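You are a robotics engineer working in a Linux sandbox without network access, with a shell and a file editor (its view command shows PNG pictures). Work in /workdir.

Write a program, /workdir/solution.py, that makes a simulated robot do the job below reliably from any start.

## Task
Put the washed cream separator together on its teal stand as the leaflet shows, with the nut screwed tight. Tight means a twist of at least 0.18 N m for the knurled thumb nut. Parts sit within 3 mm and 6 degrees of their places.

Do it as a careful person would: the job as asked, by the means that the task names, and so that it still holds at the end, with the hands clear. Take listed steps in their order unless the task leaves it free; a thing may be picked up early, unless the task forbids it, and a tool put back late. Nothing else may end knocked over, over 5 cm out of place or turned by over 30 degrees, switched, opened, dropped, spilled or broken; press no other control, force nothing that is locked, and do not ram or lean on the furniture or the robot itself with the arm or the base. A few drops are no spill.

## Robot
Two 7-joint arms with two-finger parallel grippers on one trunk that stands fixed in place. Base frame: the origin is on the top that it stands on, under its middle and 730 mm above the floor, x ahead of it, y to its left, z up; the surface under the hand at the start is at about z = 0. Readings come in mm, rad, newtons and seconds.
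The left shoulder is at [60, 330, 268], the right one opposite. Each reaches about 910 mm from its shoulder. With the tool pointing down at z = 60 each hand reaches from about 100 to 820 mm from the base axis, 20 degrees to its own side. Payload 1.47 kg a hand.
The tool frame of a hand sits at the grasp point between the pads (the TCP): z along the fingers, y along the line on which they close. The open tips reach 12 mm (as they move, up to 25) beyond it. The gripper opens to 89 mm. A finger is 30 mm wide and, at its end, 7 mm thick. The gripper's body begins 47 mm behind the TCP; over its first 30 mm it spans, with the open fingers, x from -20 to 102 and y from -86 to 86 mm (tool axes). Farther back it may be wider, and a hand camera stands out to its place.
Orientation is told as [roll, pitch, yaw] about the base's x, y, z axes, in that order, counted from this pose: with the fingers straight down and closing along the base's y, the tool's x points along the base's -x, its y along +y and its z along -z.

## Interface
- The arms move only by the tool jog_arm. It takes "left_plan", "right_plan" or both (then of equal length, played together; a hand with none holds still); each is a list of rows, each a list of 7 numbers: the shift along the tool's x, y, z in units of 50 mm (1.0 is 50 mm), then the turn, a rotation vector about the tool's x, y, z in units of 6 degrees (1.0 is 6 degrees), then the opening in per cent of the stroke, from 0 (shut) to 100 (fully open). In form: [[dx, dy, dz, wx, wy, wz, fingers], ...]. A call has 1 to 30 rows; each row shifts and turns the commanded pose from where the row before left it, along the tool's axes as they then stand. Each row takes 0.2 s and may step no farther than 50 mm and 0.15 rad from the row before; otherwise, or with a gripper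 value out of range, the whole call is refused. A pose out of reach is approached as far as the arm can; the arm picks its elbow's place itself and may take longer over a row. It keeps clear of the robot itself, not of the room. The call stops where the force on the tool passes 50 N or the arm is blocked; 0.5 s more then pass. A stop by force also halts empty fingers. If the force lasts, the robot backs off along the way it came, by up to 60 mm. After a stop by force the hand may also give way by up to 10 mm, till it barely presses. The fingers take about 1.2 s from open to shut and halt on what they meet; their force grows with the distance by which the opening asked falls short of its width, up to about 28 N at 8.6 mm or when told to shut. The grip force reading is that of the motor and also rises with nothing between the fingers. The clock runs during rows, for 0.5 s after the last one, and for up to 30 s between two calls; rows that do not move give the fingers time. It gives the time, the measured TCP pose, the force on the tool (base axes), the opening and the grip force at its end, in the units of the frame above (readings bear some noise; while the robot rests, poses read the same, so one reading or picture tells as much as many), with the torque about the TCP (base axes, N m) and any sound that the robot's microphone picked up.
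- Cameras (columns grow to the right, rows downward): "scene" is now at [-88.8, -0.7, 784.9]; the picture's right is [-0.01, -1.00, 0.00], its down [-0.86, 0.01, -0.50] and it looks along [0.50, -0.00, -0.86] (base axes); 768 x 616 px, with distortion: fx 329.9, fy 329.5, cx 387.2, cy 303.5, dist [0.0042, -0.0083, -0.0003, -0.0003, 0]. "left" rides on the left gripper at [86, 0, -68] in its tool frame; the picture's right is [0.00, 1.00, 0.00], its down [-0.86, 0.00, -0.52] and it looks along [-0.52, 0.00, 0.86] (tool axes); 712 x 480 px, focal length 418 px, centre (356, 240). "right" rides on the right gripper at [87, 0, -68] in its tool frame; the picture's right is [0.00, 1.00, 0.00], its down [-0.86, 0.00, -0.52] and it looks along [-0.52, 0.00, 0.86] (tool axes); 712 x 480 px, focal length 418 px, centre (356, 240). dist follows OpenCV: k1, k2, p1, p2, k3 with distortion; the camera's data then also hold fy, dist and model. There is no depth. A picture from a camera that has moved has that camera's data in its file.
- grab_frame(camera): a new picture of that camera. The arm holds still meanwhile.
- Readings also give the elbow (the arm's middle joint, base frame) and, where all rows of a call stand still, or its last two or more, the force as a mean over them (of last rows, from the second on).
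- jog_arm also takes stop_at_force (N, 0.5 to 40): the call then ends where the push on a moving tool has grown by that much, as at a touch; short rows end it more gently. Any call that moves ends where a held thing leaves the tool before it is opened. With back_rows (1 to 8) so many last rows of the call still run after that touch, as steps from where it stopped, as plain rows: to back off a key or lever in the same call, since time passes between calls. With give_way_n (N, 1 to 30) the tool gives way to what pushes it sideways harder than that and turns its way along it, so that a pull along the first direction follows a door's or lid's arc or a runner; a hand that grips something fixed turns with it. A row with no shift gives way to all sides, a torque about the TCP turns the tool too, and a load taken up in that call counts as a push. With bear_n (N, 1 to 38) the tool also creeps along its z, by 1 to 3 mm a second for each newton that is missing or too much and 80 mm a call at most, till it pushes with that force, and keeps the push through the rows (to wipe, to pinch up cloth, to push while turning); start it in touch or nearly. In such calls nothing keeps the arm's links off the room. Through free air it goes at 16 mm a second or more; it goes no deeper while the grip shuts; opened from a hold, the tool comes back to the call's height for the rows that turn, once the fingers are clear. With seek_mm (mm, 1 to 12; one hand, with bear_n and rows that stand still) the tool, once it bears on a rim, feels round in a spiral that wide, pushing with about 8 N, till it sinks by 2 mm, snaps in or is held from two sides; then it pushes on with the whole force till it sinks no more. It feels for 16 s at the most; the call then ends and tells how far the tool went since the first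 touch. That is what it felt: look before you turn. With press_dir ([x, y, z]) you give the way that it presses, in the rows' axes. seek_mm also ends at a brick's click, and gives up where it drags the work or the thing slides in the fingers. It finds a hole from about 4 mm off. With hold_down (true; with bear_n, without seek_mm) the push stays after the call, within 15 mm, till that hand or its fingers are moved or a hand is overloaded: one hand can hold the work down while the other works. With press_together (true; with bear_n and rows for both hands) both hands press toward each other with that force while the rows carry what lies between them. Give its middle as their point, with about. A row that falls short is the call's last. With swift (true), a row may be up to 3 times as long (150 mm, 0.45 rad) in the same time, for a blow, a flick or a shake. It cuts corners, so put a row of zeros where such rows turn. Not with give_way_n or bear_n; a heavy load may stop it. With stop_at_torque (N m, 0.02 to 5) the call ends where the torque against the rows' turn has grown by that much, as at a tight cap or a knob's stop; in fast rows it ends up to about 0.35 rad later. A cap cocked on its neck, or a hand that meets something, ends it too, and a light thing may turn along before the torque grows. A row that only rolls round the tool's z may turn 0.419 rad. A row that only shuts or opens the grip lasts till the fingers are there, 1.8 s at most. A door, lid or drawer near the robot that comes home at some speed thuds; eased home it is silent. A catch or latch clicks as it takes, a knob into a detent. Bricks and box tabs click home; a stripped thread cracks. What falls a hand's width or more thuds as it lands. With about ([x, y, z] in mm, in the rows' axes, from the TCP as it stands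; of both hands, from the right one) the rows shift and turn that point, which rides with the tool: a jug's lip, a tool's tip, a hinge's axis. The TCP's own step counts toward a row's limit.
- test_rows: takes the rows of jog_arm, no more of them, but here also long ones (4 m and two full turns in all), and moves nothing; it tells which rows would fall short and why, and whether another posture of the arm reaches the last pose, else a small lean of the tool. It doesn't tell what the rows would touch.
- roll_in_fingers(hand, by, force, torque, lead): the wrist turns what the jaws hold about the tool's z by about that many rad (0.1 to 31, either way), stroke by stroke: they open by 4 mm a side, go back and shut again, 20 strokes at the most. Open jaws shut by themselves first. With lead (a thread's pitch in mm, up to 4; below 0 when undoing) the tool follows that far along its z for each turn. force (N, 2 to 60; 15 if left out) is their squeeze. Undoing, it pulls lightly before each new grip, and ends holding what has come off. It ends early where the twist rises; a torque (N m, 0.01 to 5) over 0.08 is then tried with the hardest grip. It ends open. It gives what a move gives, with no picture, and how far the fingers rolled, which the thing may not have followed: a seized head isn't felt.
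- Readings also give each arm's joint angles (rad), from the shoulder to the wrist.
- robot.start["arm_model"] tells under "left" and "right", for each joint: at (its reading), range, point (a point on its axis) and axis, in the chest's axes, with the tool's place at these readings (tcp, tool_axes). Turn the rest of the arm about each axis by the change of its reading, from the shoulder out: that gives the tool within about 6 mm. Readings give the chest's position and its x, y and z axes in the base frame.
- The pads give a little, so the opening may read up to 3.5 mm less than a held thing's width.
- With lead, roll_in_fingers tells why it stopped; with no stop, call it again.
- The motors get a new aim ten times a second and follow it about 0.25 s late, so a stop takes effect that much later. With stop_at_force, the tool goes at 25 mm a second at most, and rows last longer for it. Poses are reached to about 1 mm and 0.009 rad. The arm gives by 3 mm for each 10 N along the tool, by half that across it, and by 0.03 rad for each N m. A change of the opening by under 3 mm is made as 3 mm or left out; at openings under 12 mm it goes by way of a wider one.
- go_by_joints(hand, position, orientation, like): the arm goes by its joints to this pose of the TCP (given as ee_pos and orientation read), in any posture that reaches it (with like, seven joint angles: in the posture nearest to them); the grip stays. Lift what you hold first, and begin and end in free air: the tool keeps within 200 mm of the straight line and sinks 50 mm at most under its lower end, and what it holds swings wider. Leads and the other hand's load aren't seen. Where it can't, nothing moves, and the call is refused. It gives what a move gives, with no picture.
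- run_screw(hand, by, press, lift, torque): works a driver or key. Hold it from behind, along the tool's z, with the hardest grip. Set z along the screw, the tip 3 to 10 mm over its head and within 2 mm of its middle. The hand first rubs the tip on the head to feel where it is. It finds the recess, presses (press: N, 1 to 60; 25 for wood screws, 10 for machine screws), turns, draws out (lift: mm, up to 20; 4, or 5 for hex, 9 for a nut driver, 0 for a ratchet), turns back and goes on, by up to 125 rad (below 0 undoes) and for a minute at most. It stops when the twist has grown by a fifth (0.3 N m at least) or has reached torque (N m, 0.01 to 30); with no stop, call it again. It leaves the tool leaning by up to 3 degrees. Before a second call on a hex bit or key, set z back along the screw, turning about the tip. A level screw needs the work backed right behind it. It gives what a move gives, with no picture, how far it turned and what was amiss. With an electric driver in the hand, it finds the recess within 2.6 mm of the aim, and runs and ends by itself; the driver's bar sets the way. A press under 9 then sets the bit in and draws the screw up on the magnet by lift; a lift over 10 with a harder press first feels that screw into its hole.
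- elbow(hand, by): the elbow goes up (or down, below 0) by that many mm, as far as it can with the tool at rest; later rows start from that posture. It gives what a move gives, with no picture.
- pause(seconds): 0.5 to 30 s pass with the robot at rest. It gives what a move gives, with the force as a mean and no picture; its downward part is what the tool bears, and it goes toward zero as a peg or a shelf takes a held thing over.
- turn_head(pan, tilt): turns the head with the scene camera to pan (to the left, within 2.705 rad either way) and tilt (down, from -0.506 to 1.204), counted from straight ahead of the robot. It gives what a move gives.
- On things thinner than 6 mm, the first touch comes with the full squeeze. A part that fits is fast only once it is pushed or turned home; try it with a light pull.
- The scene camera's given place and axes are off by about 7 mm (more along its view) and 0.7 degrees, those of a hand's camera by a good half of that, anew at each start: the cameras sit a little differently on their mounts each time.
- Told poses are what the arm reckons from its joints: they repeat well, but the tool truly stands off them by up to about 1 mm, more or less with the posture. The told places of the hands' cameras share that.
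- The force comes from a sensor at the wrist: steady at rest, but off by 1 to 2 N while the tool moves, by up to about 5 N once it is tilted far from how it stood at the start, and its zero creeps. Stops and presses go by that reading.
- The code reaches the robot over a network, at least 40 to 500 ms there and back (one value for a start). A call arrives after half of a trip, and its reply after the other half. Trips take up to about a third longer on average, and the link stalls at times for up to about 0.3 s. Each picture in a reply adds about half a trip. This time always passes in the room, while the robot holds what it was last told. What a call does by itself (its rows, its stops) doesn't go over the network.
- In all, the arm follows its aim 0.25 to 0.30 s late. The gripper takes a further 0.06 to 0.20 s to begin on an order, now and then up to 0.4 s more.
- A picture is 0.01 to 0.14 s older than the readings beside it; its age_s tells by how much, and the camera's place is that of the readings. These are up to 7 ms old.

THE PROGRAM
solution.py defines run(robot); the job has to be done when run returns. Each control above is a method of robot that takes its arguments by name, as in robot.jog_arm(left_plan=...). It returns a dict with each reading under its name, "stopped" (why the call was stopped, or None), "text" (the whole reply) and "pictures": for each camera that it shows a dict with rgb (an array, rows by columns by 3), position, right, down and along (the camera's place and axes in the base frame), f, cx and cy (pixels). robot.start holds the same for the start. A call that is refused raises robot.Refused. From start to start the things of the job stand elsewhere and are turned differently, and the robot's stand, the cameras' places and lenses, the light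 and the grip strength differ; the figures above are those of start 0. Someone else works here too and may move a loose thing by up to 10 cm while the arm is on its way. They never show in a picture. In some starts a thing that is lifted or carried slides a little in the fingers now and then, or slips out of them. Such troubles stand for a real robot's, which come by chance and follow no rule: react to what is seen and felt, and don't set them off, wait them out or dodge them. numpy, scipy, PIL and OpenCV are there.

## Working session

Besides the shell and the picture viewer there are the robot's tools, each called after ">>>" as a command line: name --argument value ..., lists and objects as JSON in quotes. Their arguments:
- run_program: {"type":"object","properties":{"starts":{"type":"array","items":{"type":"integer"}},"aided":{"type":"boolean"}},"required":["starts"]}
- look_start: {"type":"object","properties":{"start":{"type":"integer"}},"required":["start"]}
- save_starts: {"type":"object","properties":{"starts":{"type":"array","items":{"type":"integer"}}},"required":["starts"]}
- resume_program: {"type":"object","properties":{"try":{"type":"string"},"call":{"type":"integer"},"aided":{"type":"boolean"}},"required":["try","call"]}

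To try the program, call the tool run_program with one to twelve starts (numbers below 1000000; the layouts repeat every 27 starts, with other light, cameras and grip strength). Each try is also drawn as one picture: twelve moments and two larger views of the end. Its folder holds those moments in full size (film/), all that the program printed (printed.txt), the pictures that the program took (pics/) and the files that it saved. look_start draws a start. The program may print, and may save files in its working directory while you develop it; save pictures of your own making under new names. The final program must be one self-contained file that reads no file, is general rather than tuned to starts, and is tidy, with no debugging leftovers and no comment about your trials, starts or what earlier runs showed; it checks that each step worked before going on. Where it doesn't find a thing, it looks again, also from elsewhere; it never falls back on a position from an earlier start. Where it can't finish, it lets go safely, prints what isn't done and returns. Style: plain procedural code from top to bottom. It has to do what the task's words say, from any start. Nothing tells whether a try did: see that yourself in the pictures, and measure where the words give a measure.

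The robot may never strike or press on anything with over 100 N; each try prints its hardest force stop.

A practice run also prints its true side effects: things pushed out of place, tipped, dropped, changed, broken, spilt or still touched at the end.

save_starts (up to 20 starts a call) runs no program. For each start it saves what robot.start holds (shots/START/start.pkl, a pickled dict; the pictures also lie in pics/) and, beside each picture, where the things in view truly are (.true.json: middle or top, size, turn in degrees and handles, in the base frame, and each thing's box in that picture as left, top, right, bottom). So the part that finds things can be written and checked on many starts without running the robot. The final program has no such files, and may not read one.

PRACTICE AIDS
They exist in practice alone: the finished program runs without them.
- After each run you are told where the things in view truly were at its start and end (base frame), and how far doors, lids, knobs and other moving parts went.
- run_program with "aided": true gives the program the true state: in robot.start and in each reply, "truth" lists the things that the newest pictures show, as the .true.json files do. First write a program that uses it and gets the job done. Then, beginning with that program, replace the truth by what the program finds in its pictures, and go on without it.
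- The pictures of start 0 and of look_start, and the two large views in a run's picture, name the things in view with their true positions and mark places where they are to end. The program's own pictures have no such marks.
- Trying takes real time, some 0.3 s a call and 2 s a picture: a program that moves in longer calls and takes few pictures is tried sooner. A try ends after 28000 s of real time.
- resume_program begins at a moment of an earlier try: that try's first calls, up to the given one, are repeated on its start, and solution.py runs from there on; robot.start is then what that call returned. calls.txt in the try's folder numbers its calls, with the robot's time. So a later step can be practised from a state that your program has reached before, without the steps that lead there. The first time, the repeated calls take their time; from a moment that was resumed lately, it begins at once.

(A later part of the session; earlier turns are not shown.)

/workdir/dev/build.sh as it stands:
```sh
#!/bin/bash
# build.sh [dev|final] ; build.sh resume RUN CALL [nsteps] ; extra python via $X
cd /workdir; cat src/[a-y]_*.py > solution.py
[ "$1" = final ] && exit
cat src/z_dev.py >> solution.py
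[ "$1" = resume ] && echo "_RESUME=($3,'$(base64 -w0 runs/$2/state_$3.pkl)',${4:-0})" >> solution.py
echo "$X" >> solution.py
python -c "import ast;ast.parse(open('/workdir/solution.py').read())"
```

```bash
cd /workdir && cat src/f_steps.py; cat src/z_dev.py
```

```text
# ---------------------------------------------------------------- taking parts

def holds(hand):
    return state["fingers"][hand] == 0 and abs(opening(hand) - state["width"]) < 4


def check_hold(hand, name):
    if not holds(hand):
        raise RuntimeError(f"the {name} is not in the fingers")


def close_on(hand, name, pose, grip, width, wide):
    """Takes the open fingers to a grip and closes them. Gives the part's pose in the tool's frame."""
    state["width"] = width
    set_fingers(hand, wide)
    if abs(wrist_twist(hand, grip) - wrist_twist(hand, state["aim"][hand])) > 40:
        travel(hand, backed(grip, 60), stack_top() + 45)
    glide(hand, backed(grip, 60), step=20)
    tips_open, tips_shut = [placed(grip, hand_points(gap))[:, 2].min() - min(pose[0][2], BOARD)
                            for gap in (wide, width)]
    if tips_shut < 1:
        grip = raised(grip, -tips_shut)
        feel(hand, raised(grip, 4))
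        feel(hand, raised(grip, -6), step=1, force=2)
        glide(hand, raised(state["aim"][hand], tips_open - tips_shut - 0.5))
    elif not feel(hand, grip):
        glide(hand, backed(state["aim"][hand], 1.5))
    if np.linalg.norm(tool_pose(hand)[0] - grip[0]) > 4:
        state["balked"].append(grip)
        raise RuntimeError(f"the fingers met something on the way to the {name}")
    set_fingers(hand, 0)
    check_hold(hand, name)
    hold = chained(inverse(tool_pose(hand)), pose)
    hold[0][1] = chained(inverse(grip), pose)[0][1]
    return hold


def take_hold(hand, name, pose):
    return close_on(hand, name, pose, choose_grip(hand, name, pose), PARTS[name]["width"], PARTS[name]["wide"])


def lift(hand, name, way):
    spot, axes = state["taken at"] = state["aim"][hand]
    glide(hand, (spot + way, axes), step=6)
    check_hold(hand, name)


def let_go(hand, name):
    set_fingers(hand, max(opening(hand), PARTS[name]["width"]) + (5 if name == "float" else 9))
    glide(hand, raised(state["aim"][hand], 25), step=8)


def unpeg_seal(hand, pose):
    """Lifts the seal off its peg with a touch of both fingers and lays it on the board. Gives its pose there."""
    crosses = [(pose[0], turn(angle * UP)) for angle in range(0, 90, 2)]
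    cross = best_match([look(hand)], [("cross", 0)], crosses, among=[("peg", 0), ("seal", 0)])[1]
    ring = 30 * toward(np.arange(0, 360, 20)) + at_height(pose[0], BOARD)
    yaw = max(bearing(cross[1][:, 0]) + np.arange(45, 360, 90),
              key=lambda way: min(clearance(ring + 65 * toward(way)), 5)
              - 0.05 * apart(pose[0] + 65 * toward(way), shoulder(hand)))
    axes = pointing_along(hand, pose[0], yaw)
    way = [(at_height(pose[0] + out * toward(yaw), level), axes)
           for out, level in ((0, 35), (0, 47), (32, 50), (65, 48), (65, 35))]
    set_fingers(hand, 68)
    travel(hand, raised(way[0], 60), 130)
    if not feel(hand, way[0]):
        raise RuntimeError("the fingers met something on the way to the seal")
    for width in np.arange(57.7, 55.5, -0.4):
        set_fingers(hand, 63)
        set_fingers(hand, width)
        if state["readings"][hand + "_grasp_force"] > 1:
            break
    glide(hand, *way[1:])
    set_fingers(hand, 68)
    glide(hand, raised(way[-1], 75))
    view = look(hand)
    score, flat = best_match([view], [("seal", 0)], [(at_height(way[-1][0], BOARD), np.eye(3))], grid(1, 25, 25, 0))
    if score < 0.5:
        raise RuntimeError("the seal did not land flat on the board")
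    return refined([view], [("seal", 0)], flat, LEVEL)


def set_upright(hand, name, pose):
    """Lifts a part that lies on its side, turns it most of the way up and lets it settle on a free spot.

    If a peg keeps the fingers from getting round the part, they roll it away from that peg first.
    """
    grip, width = choose_side_grip(hand, name, pose)
    try:
        landing, spot = choose_landing(hand, name, close_on(hand, name, pose, grip, width, width + 8))
    except RuntimeError:
        peg = min((place[0] for _, place in state["pegs"]), key=lambda place: apart(place, grip[0]))
        away = np.sign((grip[0] - peg) @ grip[1][:, 1])
        feel(hand, nudged(state["aim"][hand], (0, 18 * away, 0, 0, 0, 0)), step=2)
        raise
    lift(hand, name, 45 * UP)
    travel(hand, raised(landing, 50), stack_top() + 70)
    check_hold(hand, name)
    feel(hand, raised(landing, -8), step=2, force=2)
    set_fingers(hand, width + 14)
    glide(hand, raised(state["aim"][hand], 70), step=8)
    state["seen"].append((name, (spot, np.eye(3))))


def take_up(hand, name, pose):
    """Lifts a waiting part. Gives its pose in the tool's frame."""
    if pose[0][2] > BOARD + 5 and tilt_of(pose) < 1:
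        state["pegs"].append(("peg" if name == "seal" else "pin", pose))
        if name == "seal":
            pose = unpeg_seal(hand, pose)
    elif name == "disc":
        raise RuntimeError("the disc is off its peg and lies too flat to be gripped")
    hold = take_hold(hand, name, pose)
    lift(hand, name, 32 * pose[1][:, 2])
    return hold


def put_back(hand, name):
    """Frees the hand. A part that is still in it goes back to where it was taken."""
    if holds(hand):
        travel(hand, raised(state["taken at"], 45), stack_top() + PARTS[name]["high"] + 45)
        feel(hand, state["taken at"])
    let_go(hand, name)


# ---------------------------------------------------------------- putting parts on

def measure_hold(view, hand, name, hold):
    """The pose of the held part in the tool's frame; it may have swung or slid between the pads."""
    tool, body = tool_pose(hand), [(name, 0)]
    pads, gripped = backed(tool, 7 - finger_reach(opening(hand))), chained(tool, hold)
    angles = np.arange(-12, 12, 0.3) if name == "tap" else np.arange(-21, 22, 1.5)
    swings = [nudged(gripped, (0, 0, 0, 0, angle, 0), pads) for angle in angles]
    if name == "tap":
        pose = best_match([view], [("tip", 0)], swings, grid(0.5, 0, 1, 0) @ tool[1].T, among=body)[1]
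        return chained(inverse(tool), refined([view], body, pose, (0, 0.3, 0, 0.5, 2, 0), pivot=pads))
    slid = best_match([view], body, swings, (grid(0.8, 8, 0, 4.8) + 4.8 * UP) @ tool[1].T)[1]
    spread, widths = ((1, 1, 0.5, 1, 1, 0), (16, 12, 8)) if name == "tank" else ((0.5, 0.3, 0.2, 0.3, 0.6, 0), ())
    poses = [refined([view], body, guess, spread, widths=(*widths, 6, 4, 3, 2), pivot=pads)
             for guess in (gripped, slid)]
    return chained(inverse(tool), with_bearing(view, name, plainest(view, body, poses, 0.08)[1]))


def tank_socket(view):
    """The seat of the tap in the tank, as the tank stands in this view."""
    tank = best_match([view], state["stack"][-1:], [state["stand"]], grid(1, 6, 6, 0))[1]
    spot, axes = seat_pose("tap", dict(STEPS)["tap"])
    return at_height(refined([view], state["stack"][-1:], tank, LEVEL)[0], spot[2]), axes


def bring_over(hand, name, height, hold):
    """Carries a part to just over its place and lines it up. Gives the tool pose that would seat it."""
    rise = 36 if name == "tap" else stack_top() - BOARD - height + 12
    seated = chained(seat_pose(name, height), inverse(hold))
    travel(hand, raised(seated, rise), stack_top() + 25 + seated[0][2] - BOARD - height)
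    check_hold(hand, name)
    view = look(hand)
    hold = measure_hold(view, hand, name, hold)
    view = covered(view, placed(chained(tool_pose(hand), hold), 1.05 * rims([(name, 0)])))
    update_stand(view, 8, SLACK[hand])
    seated = chained(tank_socket(view) if name == "tap" else seat_pose(name, height), inverse(hold))
    glide(hand, raised(seated, rise - 4))
    return seated


def lower(hand, name, height, seated):
    """Lowers a part till it bears, feeling for the way in if it catches. Tells whether it got down.

    A disc slides down the last bit by itself.
    """
    stop = max(109 - height, 9) if name == "disc" else 2.5
    if not feel(hand, raised(seated, stop), step=3) and tool_pose(hand)[0][2] > seated[0][2] + stop + 3:
        glide(hand, *[state["aim"][hand]] * 3, bear_n=4, seek_mm=3)
        state["aim"][hand] = tool_pose(hand)
        seated = at_height(tool_pose(hand)[0], seated[0][2]), seated[1]
        feel(hand, raised(seated, stop), step=3)
    if tool_pose(hand)[0][2] > seated[0][2] + stop + 6:
        return False
    return name == "disc" or not feel(hand, raised(seated, -6), step=1, force=2)


def find_socket(hand, seated):
    """Dabs the tap about till it enters its socket, since sliding would drag the loose stack along."""
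    for shift in (0 * UP, *1.8 * toward(np.arange(0, 360, 60)), *3.3 * toward(np.arange(15, 360, 30))):
        trial = seated[0] + shift, seated[1]
        glide(hand, raised(trial, 25), step=4)
        if feel(hand, raised(trial, 8), step=2):
            return trial
        glide(hand, raised(trial, 25), step=4)
    raise RuntimeError("the tap did not find its socket")


def put_on(hand, name, height, hold):
    seated = bring_over(hand, name, height, hold)
    down = lower(hand, name, height, find_socket(hand, seated) if name == "tap" else seated) or not holds(hand)
    if down:
        let_go(hand, name)
    return down


def put_seal_on(hand, name, height, hold):
    """Threads the seal over the spindle aslant, so that the held side lands first, beside the step."""
    side = easy_yaw(hand, state["stand"][0]) - 80
    axes = leaning(side, 28) @ pointing_down(side + 90)
    offset = (height + 1) * UP + 27.8 * toward(side) - axes @ (hold[0][0], -2.4, 24)
    travel(hand, raised((state["stand"][0] + offset, axes), 105), stack_top() + 70)
    check_hold(hand, name)
    if not update_stand(look(hand), 8, slack=2):
        return False
    seated = state["stand"][0] + offset, axes
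    feel(hand, raised(seated, 10), force=2)
    if feel(hand, raised(seated, -4), step=1.5, force=2) or tool_pose(hand)[0][2] > seated[0][2] + 10:
        return False
    glide(hand, raised(state["aim"][hand], 1.5))
    set_fingers(hand, 15)
    glide(hand, backed(state["aim"][hand], 30), step=6)
    return True


def screw_nut_on(hand, name, height, hold):
    """Starts the nut on its thread in one grip and tries it with a pull, then runs it down and tightens it."""
    yaw = easy_yaw(hand, state["stand"][0]) + 155
    seated = chained(seat_pose(name, height), inverse(hold))
    seated = bring_over(hand, name, height, nudged(hold, (0, 0, 0, 0, 0, bearing(-seated[1][:, 0]) - yaw)))
    if feel(hand, raised(seated, 6), step=1.5):
        return False
    for _ in range(2):
        command("jog_arm", **{hand + "_plan": [[0, 0, 0, 0, 0, 1.25, 0]] * 21}, bear_n=5)
    state["aim"][hand] = tool_pose(hand)
    if feel(hand, raised(tool_pose(hand), 5), step=1, force=2.5):
        return False
    for _ in range(10):
        reply = command("roll_in_fingers", hand=hand, by=12, force=30, torque=0.25, lead=2)
        state["aim"][hand], state["fingers"][hand] = tool_pose(hand), opening(hand) / 0.889
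        if "torque asked" in reply["text"]:
            let_go(hand, name)
            return True
    raise LookupError("the nut did not get tight")


# ---------------------------------------------------------------- checking and correcting

def look_at_seat(hand, name, height):
    """Takes a picture of a part's place on the stand, from a side that shows its spout or handle."""
    seat, top = seat_pose(name, height), stack_top(state["steps"][0])
    twist, easy = wrist_twist(hand, state["aim"][hand]), easy_yaw(hand, seat[0])
    if name in POINTERS:
        twist = min(wrapped(bearing(seat[1][:, 0]) - easy + np.array((-75, 75) if name == "tap" else (150, 210))),
                    key=abs)
    spot, axes = over_stand(hand, top - stack_top() + 45, easy + twist)
    travel(hand, (spot + 45 * axes[:, 0], axes), top + 45)
    set_fingers(hand, 89)
    return look(hand)


def inspect(hand, name, height):
    """Looks at a part on the stand. Gives its pose, or None if it is not there."""
    view = look_at_seat(hand, name, height)
    body, below = [(name, 0)], [(shape, foot - height) for shape, foot in state["stack"]]
    if name == "tap":
        socket = tank_socket(view)
        leanings = [nudged(socket, (0, 0, 0, *angles)) for angles in product((-1.5, 0, 1.5), range(8), (-9, 0, 9))]
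        score, pose = best_match([view], model_of(name), leanings, grid(0.5, 1.5, 1.5, 0), among=below)
        pose = refined([view], model_of(name), pose, (1, 1, 0.5, 2, 3, 3), among=below)
        pose = placed(socket, np.array([1, 0, 17])) - 17 * pose[1][:, 2], pose[1]
    else:
        update_stand(view, 5, SLACK[hand], among=[(name, height)])
        seat = seat_pose(name, height)
        down = best_match([view], body, [seat], grid(1, 6, 6, 0), among=below)[1]
        caught = best_match([view], body, [raised(seat, 12)], grid(1, 5, 5, 10), among=below)[1]
        poses = [refined([view], body, down, LEVEL, among=below),
                 refined([view], body, caught, (1, 1, 1, 3, 3, 0), among=below)]
        score, pose = plainest(view, body, poses, 0.1 if hand == "left" else 0.25, below)
        pose = with_bearing(view, name, pose)
    return pose if score > 0.35 else None


def is_tipped_tap(name, pose):
    return name == "tap" and tilt_of(pose) > 2.7


def sits_right(name, height, pose):
    offset = chained(inverse(seat_pose(name, height)), pose)
    angle = np.degrees(Rotation.from_matrix(offset[1]).magnitude())
    play = 1.8 if PARTS[name]["hand"] == "left" and name != "tap" else 3.5
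    return np.linalg.norm(offset[0]) < play and angle < 4 and not is_tipped_tap(name, pose)


def stand_tap_up(hand, pose):
    """Rights a tap that its handle has tipped in the wide socket.

    The fingertips lever it the other way, which slides its foot toward the handle, and then ease it back.
    """
    way = bearing(pose[1][:, 0])
    axes = pointing_along(hand, pose[0], way)
    clear, levered, upright = [(at_height(placed(pose, 17 * UP) + out * toward(way), pose[0][2] + 103), axes)
                               for out in (64, 40.3, 53)]
    travel(hand, raised(clear, 30), clear[0][2] + 30)
    set_fingers(hand, 2)
    if feel(hand, clear):
        feel(hand, levered, step=1.2, force=2)
        glide(hand, upright, step=0.5)
    glide(hand, clear, raised(clear, 30), step=6)


def true_spout(hand, name, height):
    """Checks that a pan has not turned under the parts above it. If it has, closing fingers sweep its spout back."""
    seat = seat_pose(name, height)
    spot = placed(seat, np.add(BOXES[POINTERS[name][0]][0][0], (20, 0, 27)))
    tool = spot, pointing_along(hand, spot, bearing(-seat[1][:, 0]))
    for _ in range(4):
        if sits_right(name, height, with_bearing(look_at_seat(hand, name, height), name, seat)):
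            return
        set_fingers(hand, 70)
        travel(hand, raised(tool, 75), stack_top(state["steps"][0]) + 45)
        if feel(hand, tool):
            for width in range(46, 21, -4):
                set_fingers(hand, width)
        set_fingers(hand, 70)
    raise LookupError(f"the {name} has turned out of its place")


def reseat(hand, name, height, pose):
    """Grips a part that sits badly, eases it up, straightens it and lowers it again."""
    if name in ("seal", "nut"):
        raise LookupError(f"the {name} does not sit right")
    seated = chained(seat_pose(name, height), inverse(take_hold(hand, name, pose)))
    feel(hand, (at_height(seated[0], max(tool_pose(hand)[0][2], seated[0][2]) + 3), seated[1]), step=1, force=5)
    lower(hand, name, height, seated)
    let_go(hand, name)


# ---------------------------------------------------------------- the job

def install(hand, name, height):
    """Fetches a part and puts it on, looking at the stand anew whenever it does not go on.

    A missing part may have slipped into its place; a disc there can't be told from the one below.
    """
    pose = locate(hand, name)
    if not pose:
        if name != "disc" and inspect(hand, name, height):
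            return
        raise LookupError(f"the {name} was not found")
    if name in LYING and tilt_of(pose) > 60:
        set_upright(hand, name, pose)
        raise RuntimeError(f"the {name} lay on its side and had to be set up first")
    hold = take_up(hand, name, pose)
    put = {"seal": put_seal_on, "nut": screw_nut_on}.get(name, put_on)
    for _ in range(3):
        if put(hand, name, height, hold):
            return
        spot, axes = over_stand(hand, PARTS[name]["high"] + 70)
        travel(hand, (spot + 80 * axes[:, 0], axes), spot[2])
        watch_stand(hand, slack=3)
    raise RuntimeError(f"the {name} did not go on")


def fit_part(hand, name, height):
    """Does one step of the leaflet, and goes on with it till the part is seen to sit right."""
    pose = None
    for _ in range(7):
        try:
            if not pose:
                install(hand, name, height)
            elif is_tipped_tap(name, pose):
                stand_tap_up(hand, pose)
            else:
                reseat(hand, name, height, pose)
        except RuntimeError as mishap:
            print(f"Trying again: {mishap}.")
            put_back(hand, name)
            if not pose:
                continue
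        if name == "float chamber":
            for pan in ("skim pan", "cream pan"):
                true_spout(hand, pan, dict(STEPS)[pan])
        pose = inspect(hand, name, height)
        if pose and sits_right(name, height, pose):
            return
    raise LookupError(f"the {name} could not be made to sit right")


def assemble():
    while state["steps"]:
        name, height = state["steps"][0]
        hand = PARTS[name]["hand"]
        if not state["mount"][hand].any():
            park("left")
            park("right")
            if hand == "right":
                spot_stand()
            calibrate(hand)
            if hand == "left":
                read_switch(hand)
        fit_part(hand, name, height)
        state["stack"].append(state["steps"].pop(0))


def run(robot):
    state.update(robot=robot, readings=dict(robot.start), arms=robot.start["arm_model"], seen=[], pegs=[],
                 balked=[], stack=list(STAND), steps=list(STEPS), fingers={"left": 100, "right": 100},
                 mount={camera: np.zeros(6) for camera in ("left", "right", "scene")})
    state["aim"] = {hand: tool_pose(hand) for hand in ("left", "right")}
    try:
        assemble()
        print("The separator is together and the nut is tight.")
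    except (LookupError, robot.Refused) as trouble:
        names = [name for name, _ in state["steps"]]
        print(f"Stopped: {trouble}. Not done: {', '.join(names)}.")
        put_back(PARTS[names[0]]["hand"], names[0])
    for hand in ("left", "right"):
        park(hand)


# ================= DEV ONLY
import pickle as _pk, time as _tm, traceback as _tb, base64 as _b64
_NAMES={'seal':'seal','distributor':'distrib','disc':'cone disc','parting disc':'parting','hood':'hood','nut':'nut','skim pan':'skim','cream pan':'cream pan','float chamber':'chamber','float':'milk float','tank':'milk tank','tap':'stopper'}
_D={'t0':_tm.time(),'n':0,'pics':[],'lv':0}
def _f(x):
    if isinstance(x,tuple) and len(x)==2 and isinstance(x[1],np.ndarray) and x[1].shape==(3,3):
        t=tilt_of(x);return f"<{x[0][0]:.1f} {x[0][1]:.1f} {x[0][2]:.1f} t{min(t,180-t):.1f} y{bearing(x[1][:,0]*(1 if t<90 else -1)):.1f}>"
    if isinstance(x,dict):return 'V'
    if isinstance(x,np.ndarray):return str(x.round(2).tolist()) if x.size<8 else 'A'
    if isinstance(x,(list,tuple)):return '['+' '.join(_f(y) for y in x[:9])+']'
    if isinstance(x,(float,np.floating)):return f'{x:.2f}'
    return str(x)
def _log(k,*a):open('log.txt','a').write(f"{k} {_D['n']} "+' '.join(_f(x) for x in a)+'\n')
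_command=command
def command(name,**kw):
    _D['n']+=1
    try:r=_command(name,**kw)
    except state['robot'].Refused as e:_log('!','REFUSED',name,str(e)[:150],kw.get('position'));raise
    ex=[l[:260] for l in r['text'].split('\n') if l and not l.startswith(('left_','right_','chest','head','clock','left joints','right joints','stops so'))]
    ex=[e.replace('the force on the tool changed by as much as was asked','TOUCH').split('; the commanded')[0] for e in ex]
    h=kw.get('hand') or kw.get('camera') or ('left' if 'left_plan' in kw else 'right')
    if name=='grab_frame':
        T=r.get('truth',[]);nm=state['steps'][0][0] if state['steps'] else 'tap'
        _D['pics'].append(dict(n=_D['n'],cam=h,w=opening(h) if h!='scene' else 0,tool=tool_pose(h) if h!='scene' else None,truth=T,stack=list(state['stack']),name=nm,stand=state.get('stand'),mount={k:v.copy() for k,v in state['mount'].items()},by=[f.name for f in _tb.extract_stack() if f.name!='g'][-3]))
        _pk.dump(_D['pics'],open('pics.pkl','wb'))
        if h!='scene' and T:
            t=sorted([t for t in T if _NAMES[nm] in t['name']],key=lambda t:np.linalg.norm(tool_pose(h)[0]-t['centre']))[:1]+[t for t in T if 'stand' in t['name']]
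            _log('=',*[f"{x['name'].split()[-1]} {[int(c) for c in x['centre']]} z{[int(c) for c in x['foot_top_z']]} t{x.get('tilt')} y{x['yaw']:.0f}" for x in t])
    elif name!='turn_head':
        odd=[e for e in ex if 'TOUCH' not in e and name!='roll_in_fingers']
        _log('!' if odd else 't' if ex else 'm',name[:4],tool_pose(h),'w',opening(h),r[h+'_grasp_force'],'F',np.array(r[h+'_ft_force']),*[k for k in kw if k in('bear_n','seek_mm')],*ex)
    return r
def _wrap(n,k,show):
    fn=globals().get(n)
    if fn is None:return
    def g(*a,**kw):
        if n=='fit_part':
            _log('#',*a[1:],'clock',state['readings']['clock'],'wall',round(_tm.time()-_D['t0']),'cpu',round(_tm.process_time()));_pk.dump({k:v for k,v in state.items() if k not in('robot','readings')},open(f"state_{_D['n']}.pkl",'wb'))
        r=fn(*a,**kw);_log(k,n,*show(a,r));return r
    globals()[n]=g
_wrap('calibrate','*',lambda a,r:(state['mount'][a[0]],state['stand']))
for _n in('read_switch','spot_stand'):_wrap(_n,'*',lambda a,r:(state['stand'],))
_wrap('update_stand','s',lambda a,r:(r,state['stand'],likeness(a[0],state['stack'],state['stand'])[0]))
_wrap('identify','v',lambda a,r:[f'{n[:5]}:{max(likeness(v,waiting_model(n),p)[0] for v in a[0]):.2f}@{p[0][0]:.0f},{p[0][1]:.0f},{p[0][2]:.0f}' for (n,p) in r])
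_wrap('fitted_freely','f',lambda a,r:r)
for _n in('find_fallen','choose_side_grip','choose_landing'):_wrap(_n,'x',lambda a,r:(r,))
for _n in('close_look','take_hold','unpeg_seal','bring_over'):_wrap(_n,'*',lambda a,r:(r,))
_wrap('measure_hold','*',lambda a,r:(r,r and likeness(a[0],model_of(a[2]),chained(tool_pose(a[1]),r))[0]))
_wrap('inspect','*',lambda a,r:(r and chained(inverse(seat_pose(*a[1:])),r),_D.get('check')))
_wrap('sits_right','x',lambda a,r:(r,bearing(chained(inverse(seat_pose(*a[:2])),a[2])[1][:,0])) if a[0] in POINTERS else (r,))
_wrap('stand_tap_up','x',lambda a,r:())
for _n in('reseat','put_back'):_wrap(_n,'!',lambda a,r:())
_wrap('fit_part','d',lambda a,r:())
def _keep(n):
    fn=globals()[n]
    def g(*a,**kw):
        r=fn(*a,**kw)
        if _tb.extract_stack()[-2].name=='inspect':_D['check']=r[0]
        return r
    globals()[n]=g
_keep('plainest');_keep('best_match')
_run=run
def run(robot):
    if 'arm_model' in robot.start and not _RESUME:_run(robot)
    else:
        state.update(_pk.loads(_b64.b64decode(_RESUME[1])));state.update(robot=robot,readings=dict(robot.start));_D['n']=_RESUME[0]
        state['aim']={h:tool_pose(h) for h in('left','right')}
        state.setdefault('balked',[])
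        if 'pegs' not in state:
            S=state['stand'][0],turn(_YAW*UP);state['pegs']=[('peg',(placed(S,np.array([-149,-151,14])),np.eye(3)))]+[('pin',(placed(S,np.array([-149-88*i,-151+105*j,17.8])),np.eye(3))) for i,j in((2,0),(3,0),(0,1),(1,1),(2,1),(0,2),(1,2),(2,2),(3,2))]
        if _RESUME[2]:state['steps']=state['steps'][:_RESUME[2]]
        try:assemble()
        except LookupError as e:print(e)
    _log('#','END','left',len(state['steps']),'clock',state['readings']['clock'],'wall',round(_tm.time()-_D['t0']),'cpu',round(_tm.process_time()))
_RESUME=None
```

```bash
cd /workdir && dev/build.sh final && python dev/names.py | grep -v shadows; wc -l solution.py; grep -n "DEV\|truth\|open(" solution.py; cp solution.py dev/final_062.py
```

```text
unused set()
long []
1285 solution.py
```

>>> run_program --starts '[5001]'

```text
start 5001: the program ran to its end; ended at 1136 s after 537 calls; force stops 0; side effects: none; picture: runs/062_start5001/film.png
truly, at the start (base frame, mm): separator stand middle [456.0, -94.0, 96.0], turned 134.0 degrees; rubber bowl seal middle [668.0, -99.0, 28.0], turned 134.0 degrees; milk distributor middle [729.0, -162.0, 35.0], turned 134.0 degrees; cone disc middle [790.0, -226.0, 36.0], turned 134.0 degrees; cone disc middle [851.0, -289.0, 36.0], turned 134.0 degrees; cone disc middle [592.0, -171.0, 36.0], turned 134.0 degrees; cone disc middle [653.0, -235.0, 36.0], turned 134.0 degrees; cone disc middle [714.0, -298.0, 36.0], turned 134.0 degrees; cone disc middle [516.0, -244.0, 36.0], turned 134.0 degrees; cone disc middle [577.0, -308.0, 36.0], turned 134.0 degrees; cone disc middle [638.0, -371.0, 36.0], turned 134.0 degrees; brass parting disc middle [699.0, -435.0, 44.0], turned 134.0 degrees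; bowl hood middle [775.0, -362.0, 45.0], turned 134.0 degrees; skim milk pan middle [288.0, 1.0, 41.0], turned -46.0 degrees; cream pan middle [406.0, 96.0, 30.0], turned -26.0 degrees; float chamber middle [294.0, 291.0, 32.0], turned 134.0 degrees
truly, at the end (base frame, mm): separator stand middle [456.0, -94.0, 96.0], turned 134.0 degrees; skim milk pan middle [486.0, -101.0, 125.0], turned -13.0 degrees; cream pan middle [446.0, -67.0, 166.0], turned 112.0 degrees; float chamber middle [457.0, -95.0, 198.0], turned 131.0 degrees; milk tank middle [457.0, -94.0, 253.0], turned 132.0 degrees; tank stopper middle [447.0, -84.0, 268.0], turned 133.0 degrees; separator leaflet middle [400.0, -531.0, 133.0], turned 141.0 degrees
Trying again: the distributor is not in the fingers.
The separator is together and the nut is tight.
```

View /workdir/runs/062_start5001/film.png

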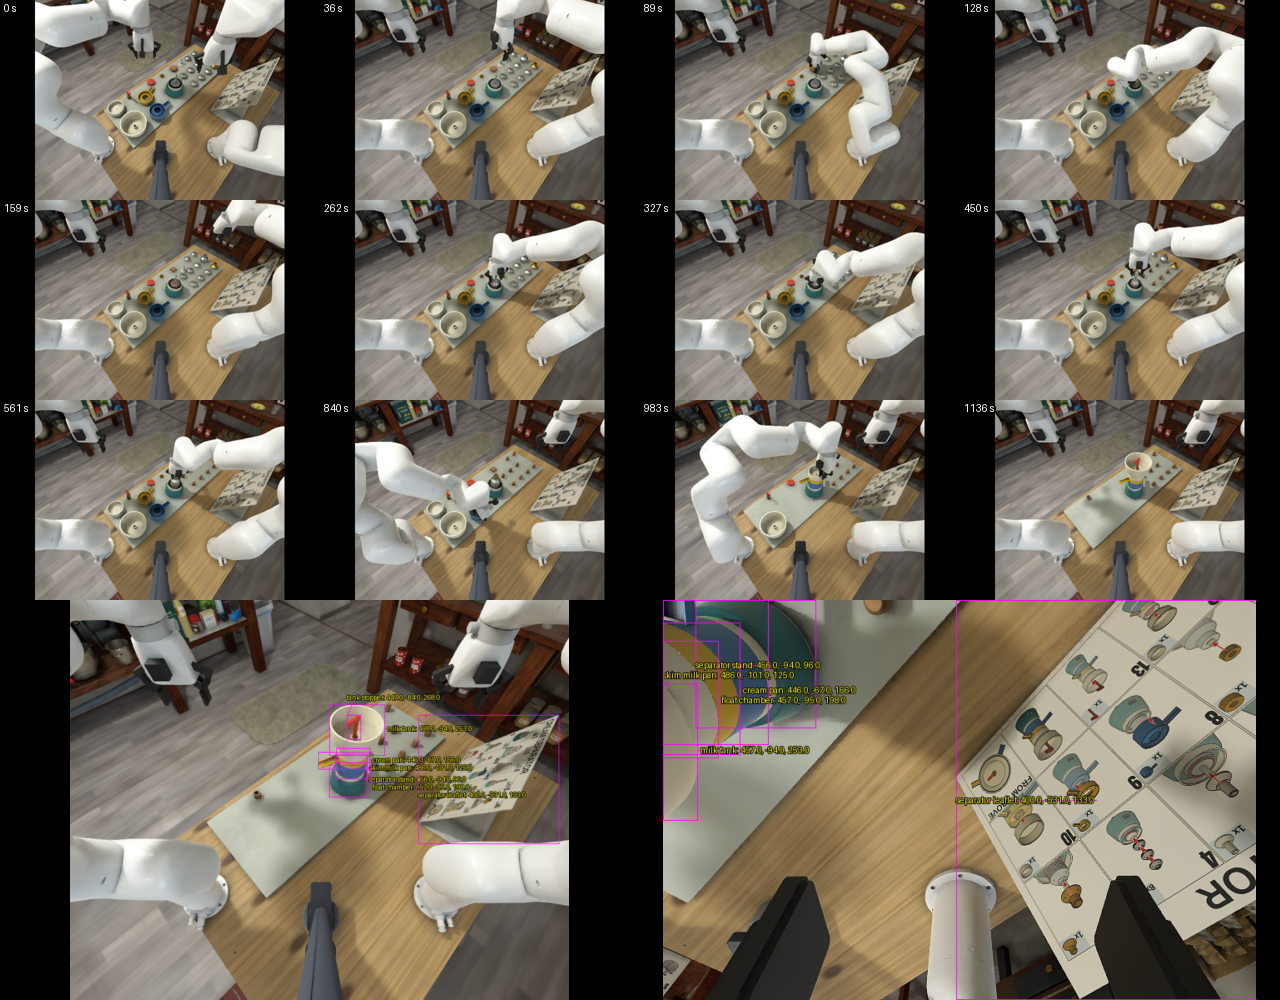

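```bash
cd /workdir && ls runs/062_start5001 && ls runs/062_start5001/pics | grep png | wc -l && sed -n 30,75p runs/062_start5001/calls.txt | cut -c1-200
```

```text
calls.txt
film
film.png
pics
printed.txt
solution.py
97
30 78.5 s grab_frame
31 80.0 s jog_arm
32 80.9 s jog_arm
33 83.6 s go_by_joints
34 84.9 s jog_arm
35 88.8 s jog_arm
36 90.0 s jog_arm
37 91.1 s jog_arm
38 92.2 s jog_arm
39 93.3 s jog_arm
40 94.9 s jog_arm
41 96.2 s jog_arm
42 97.4 s jog_arm
43 97.5 s grab_frame
44 99.4 s jog_arm
45 100.9 s jog_arm
46 103.0 s go_by_joints
47 105.3 s jog_arm
48 107.0 s jog_arm
49 110.5 s jog_arm
50 112.4 s jog_arm
51 113.3 s jog_arm
52 114.8 s jog_arm
53 116.7 s jog_arm
54 118.5 s jog_arm
55 120.7 s go_by_joints
56 121.8 s jog_arm
57 121.9 s grab_frame
58 127.6 s jog_arm
59 129.9 s jog_arm
60 130.8 s jog_arm
61 132.1 s jog_arm
62 134.1 s jog_arm
63 135.2 s jog_arm
64 136.7 s go_by_joints
65 138.7 s jog_arm
66 138.8 s grab_frame
67 141.6 s go_by_joints
68 143.1 s jog_arm
69 143.3 s grab_frame
70 146.2 s jog_arm
71 147.2 s jog_arm
72 151.2 s jog_arm
73 152.8 s jog_arm
74 154.4 s jog_arm
75 155.9 s jog_arm
```

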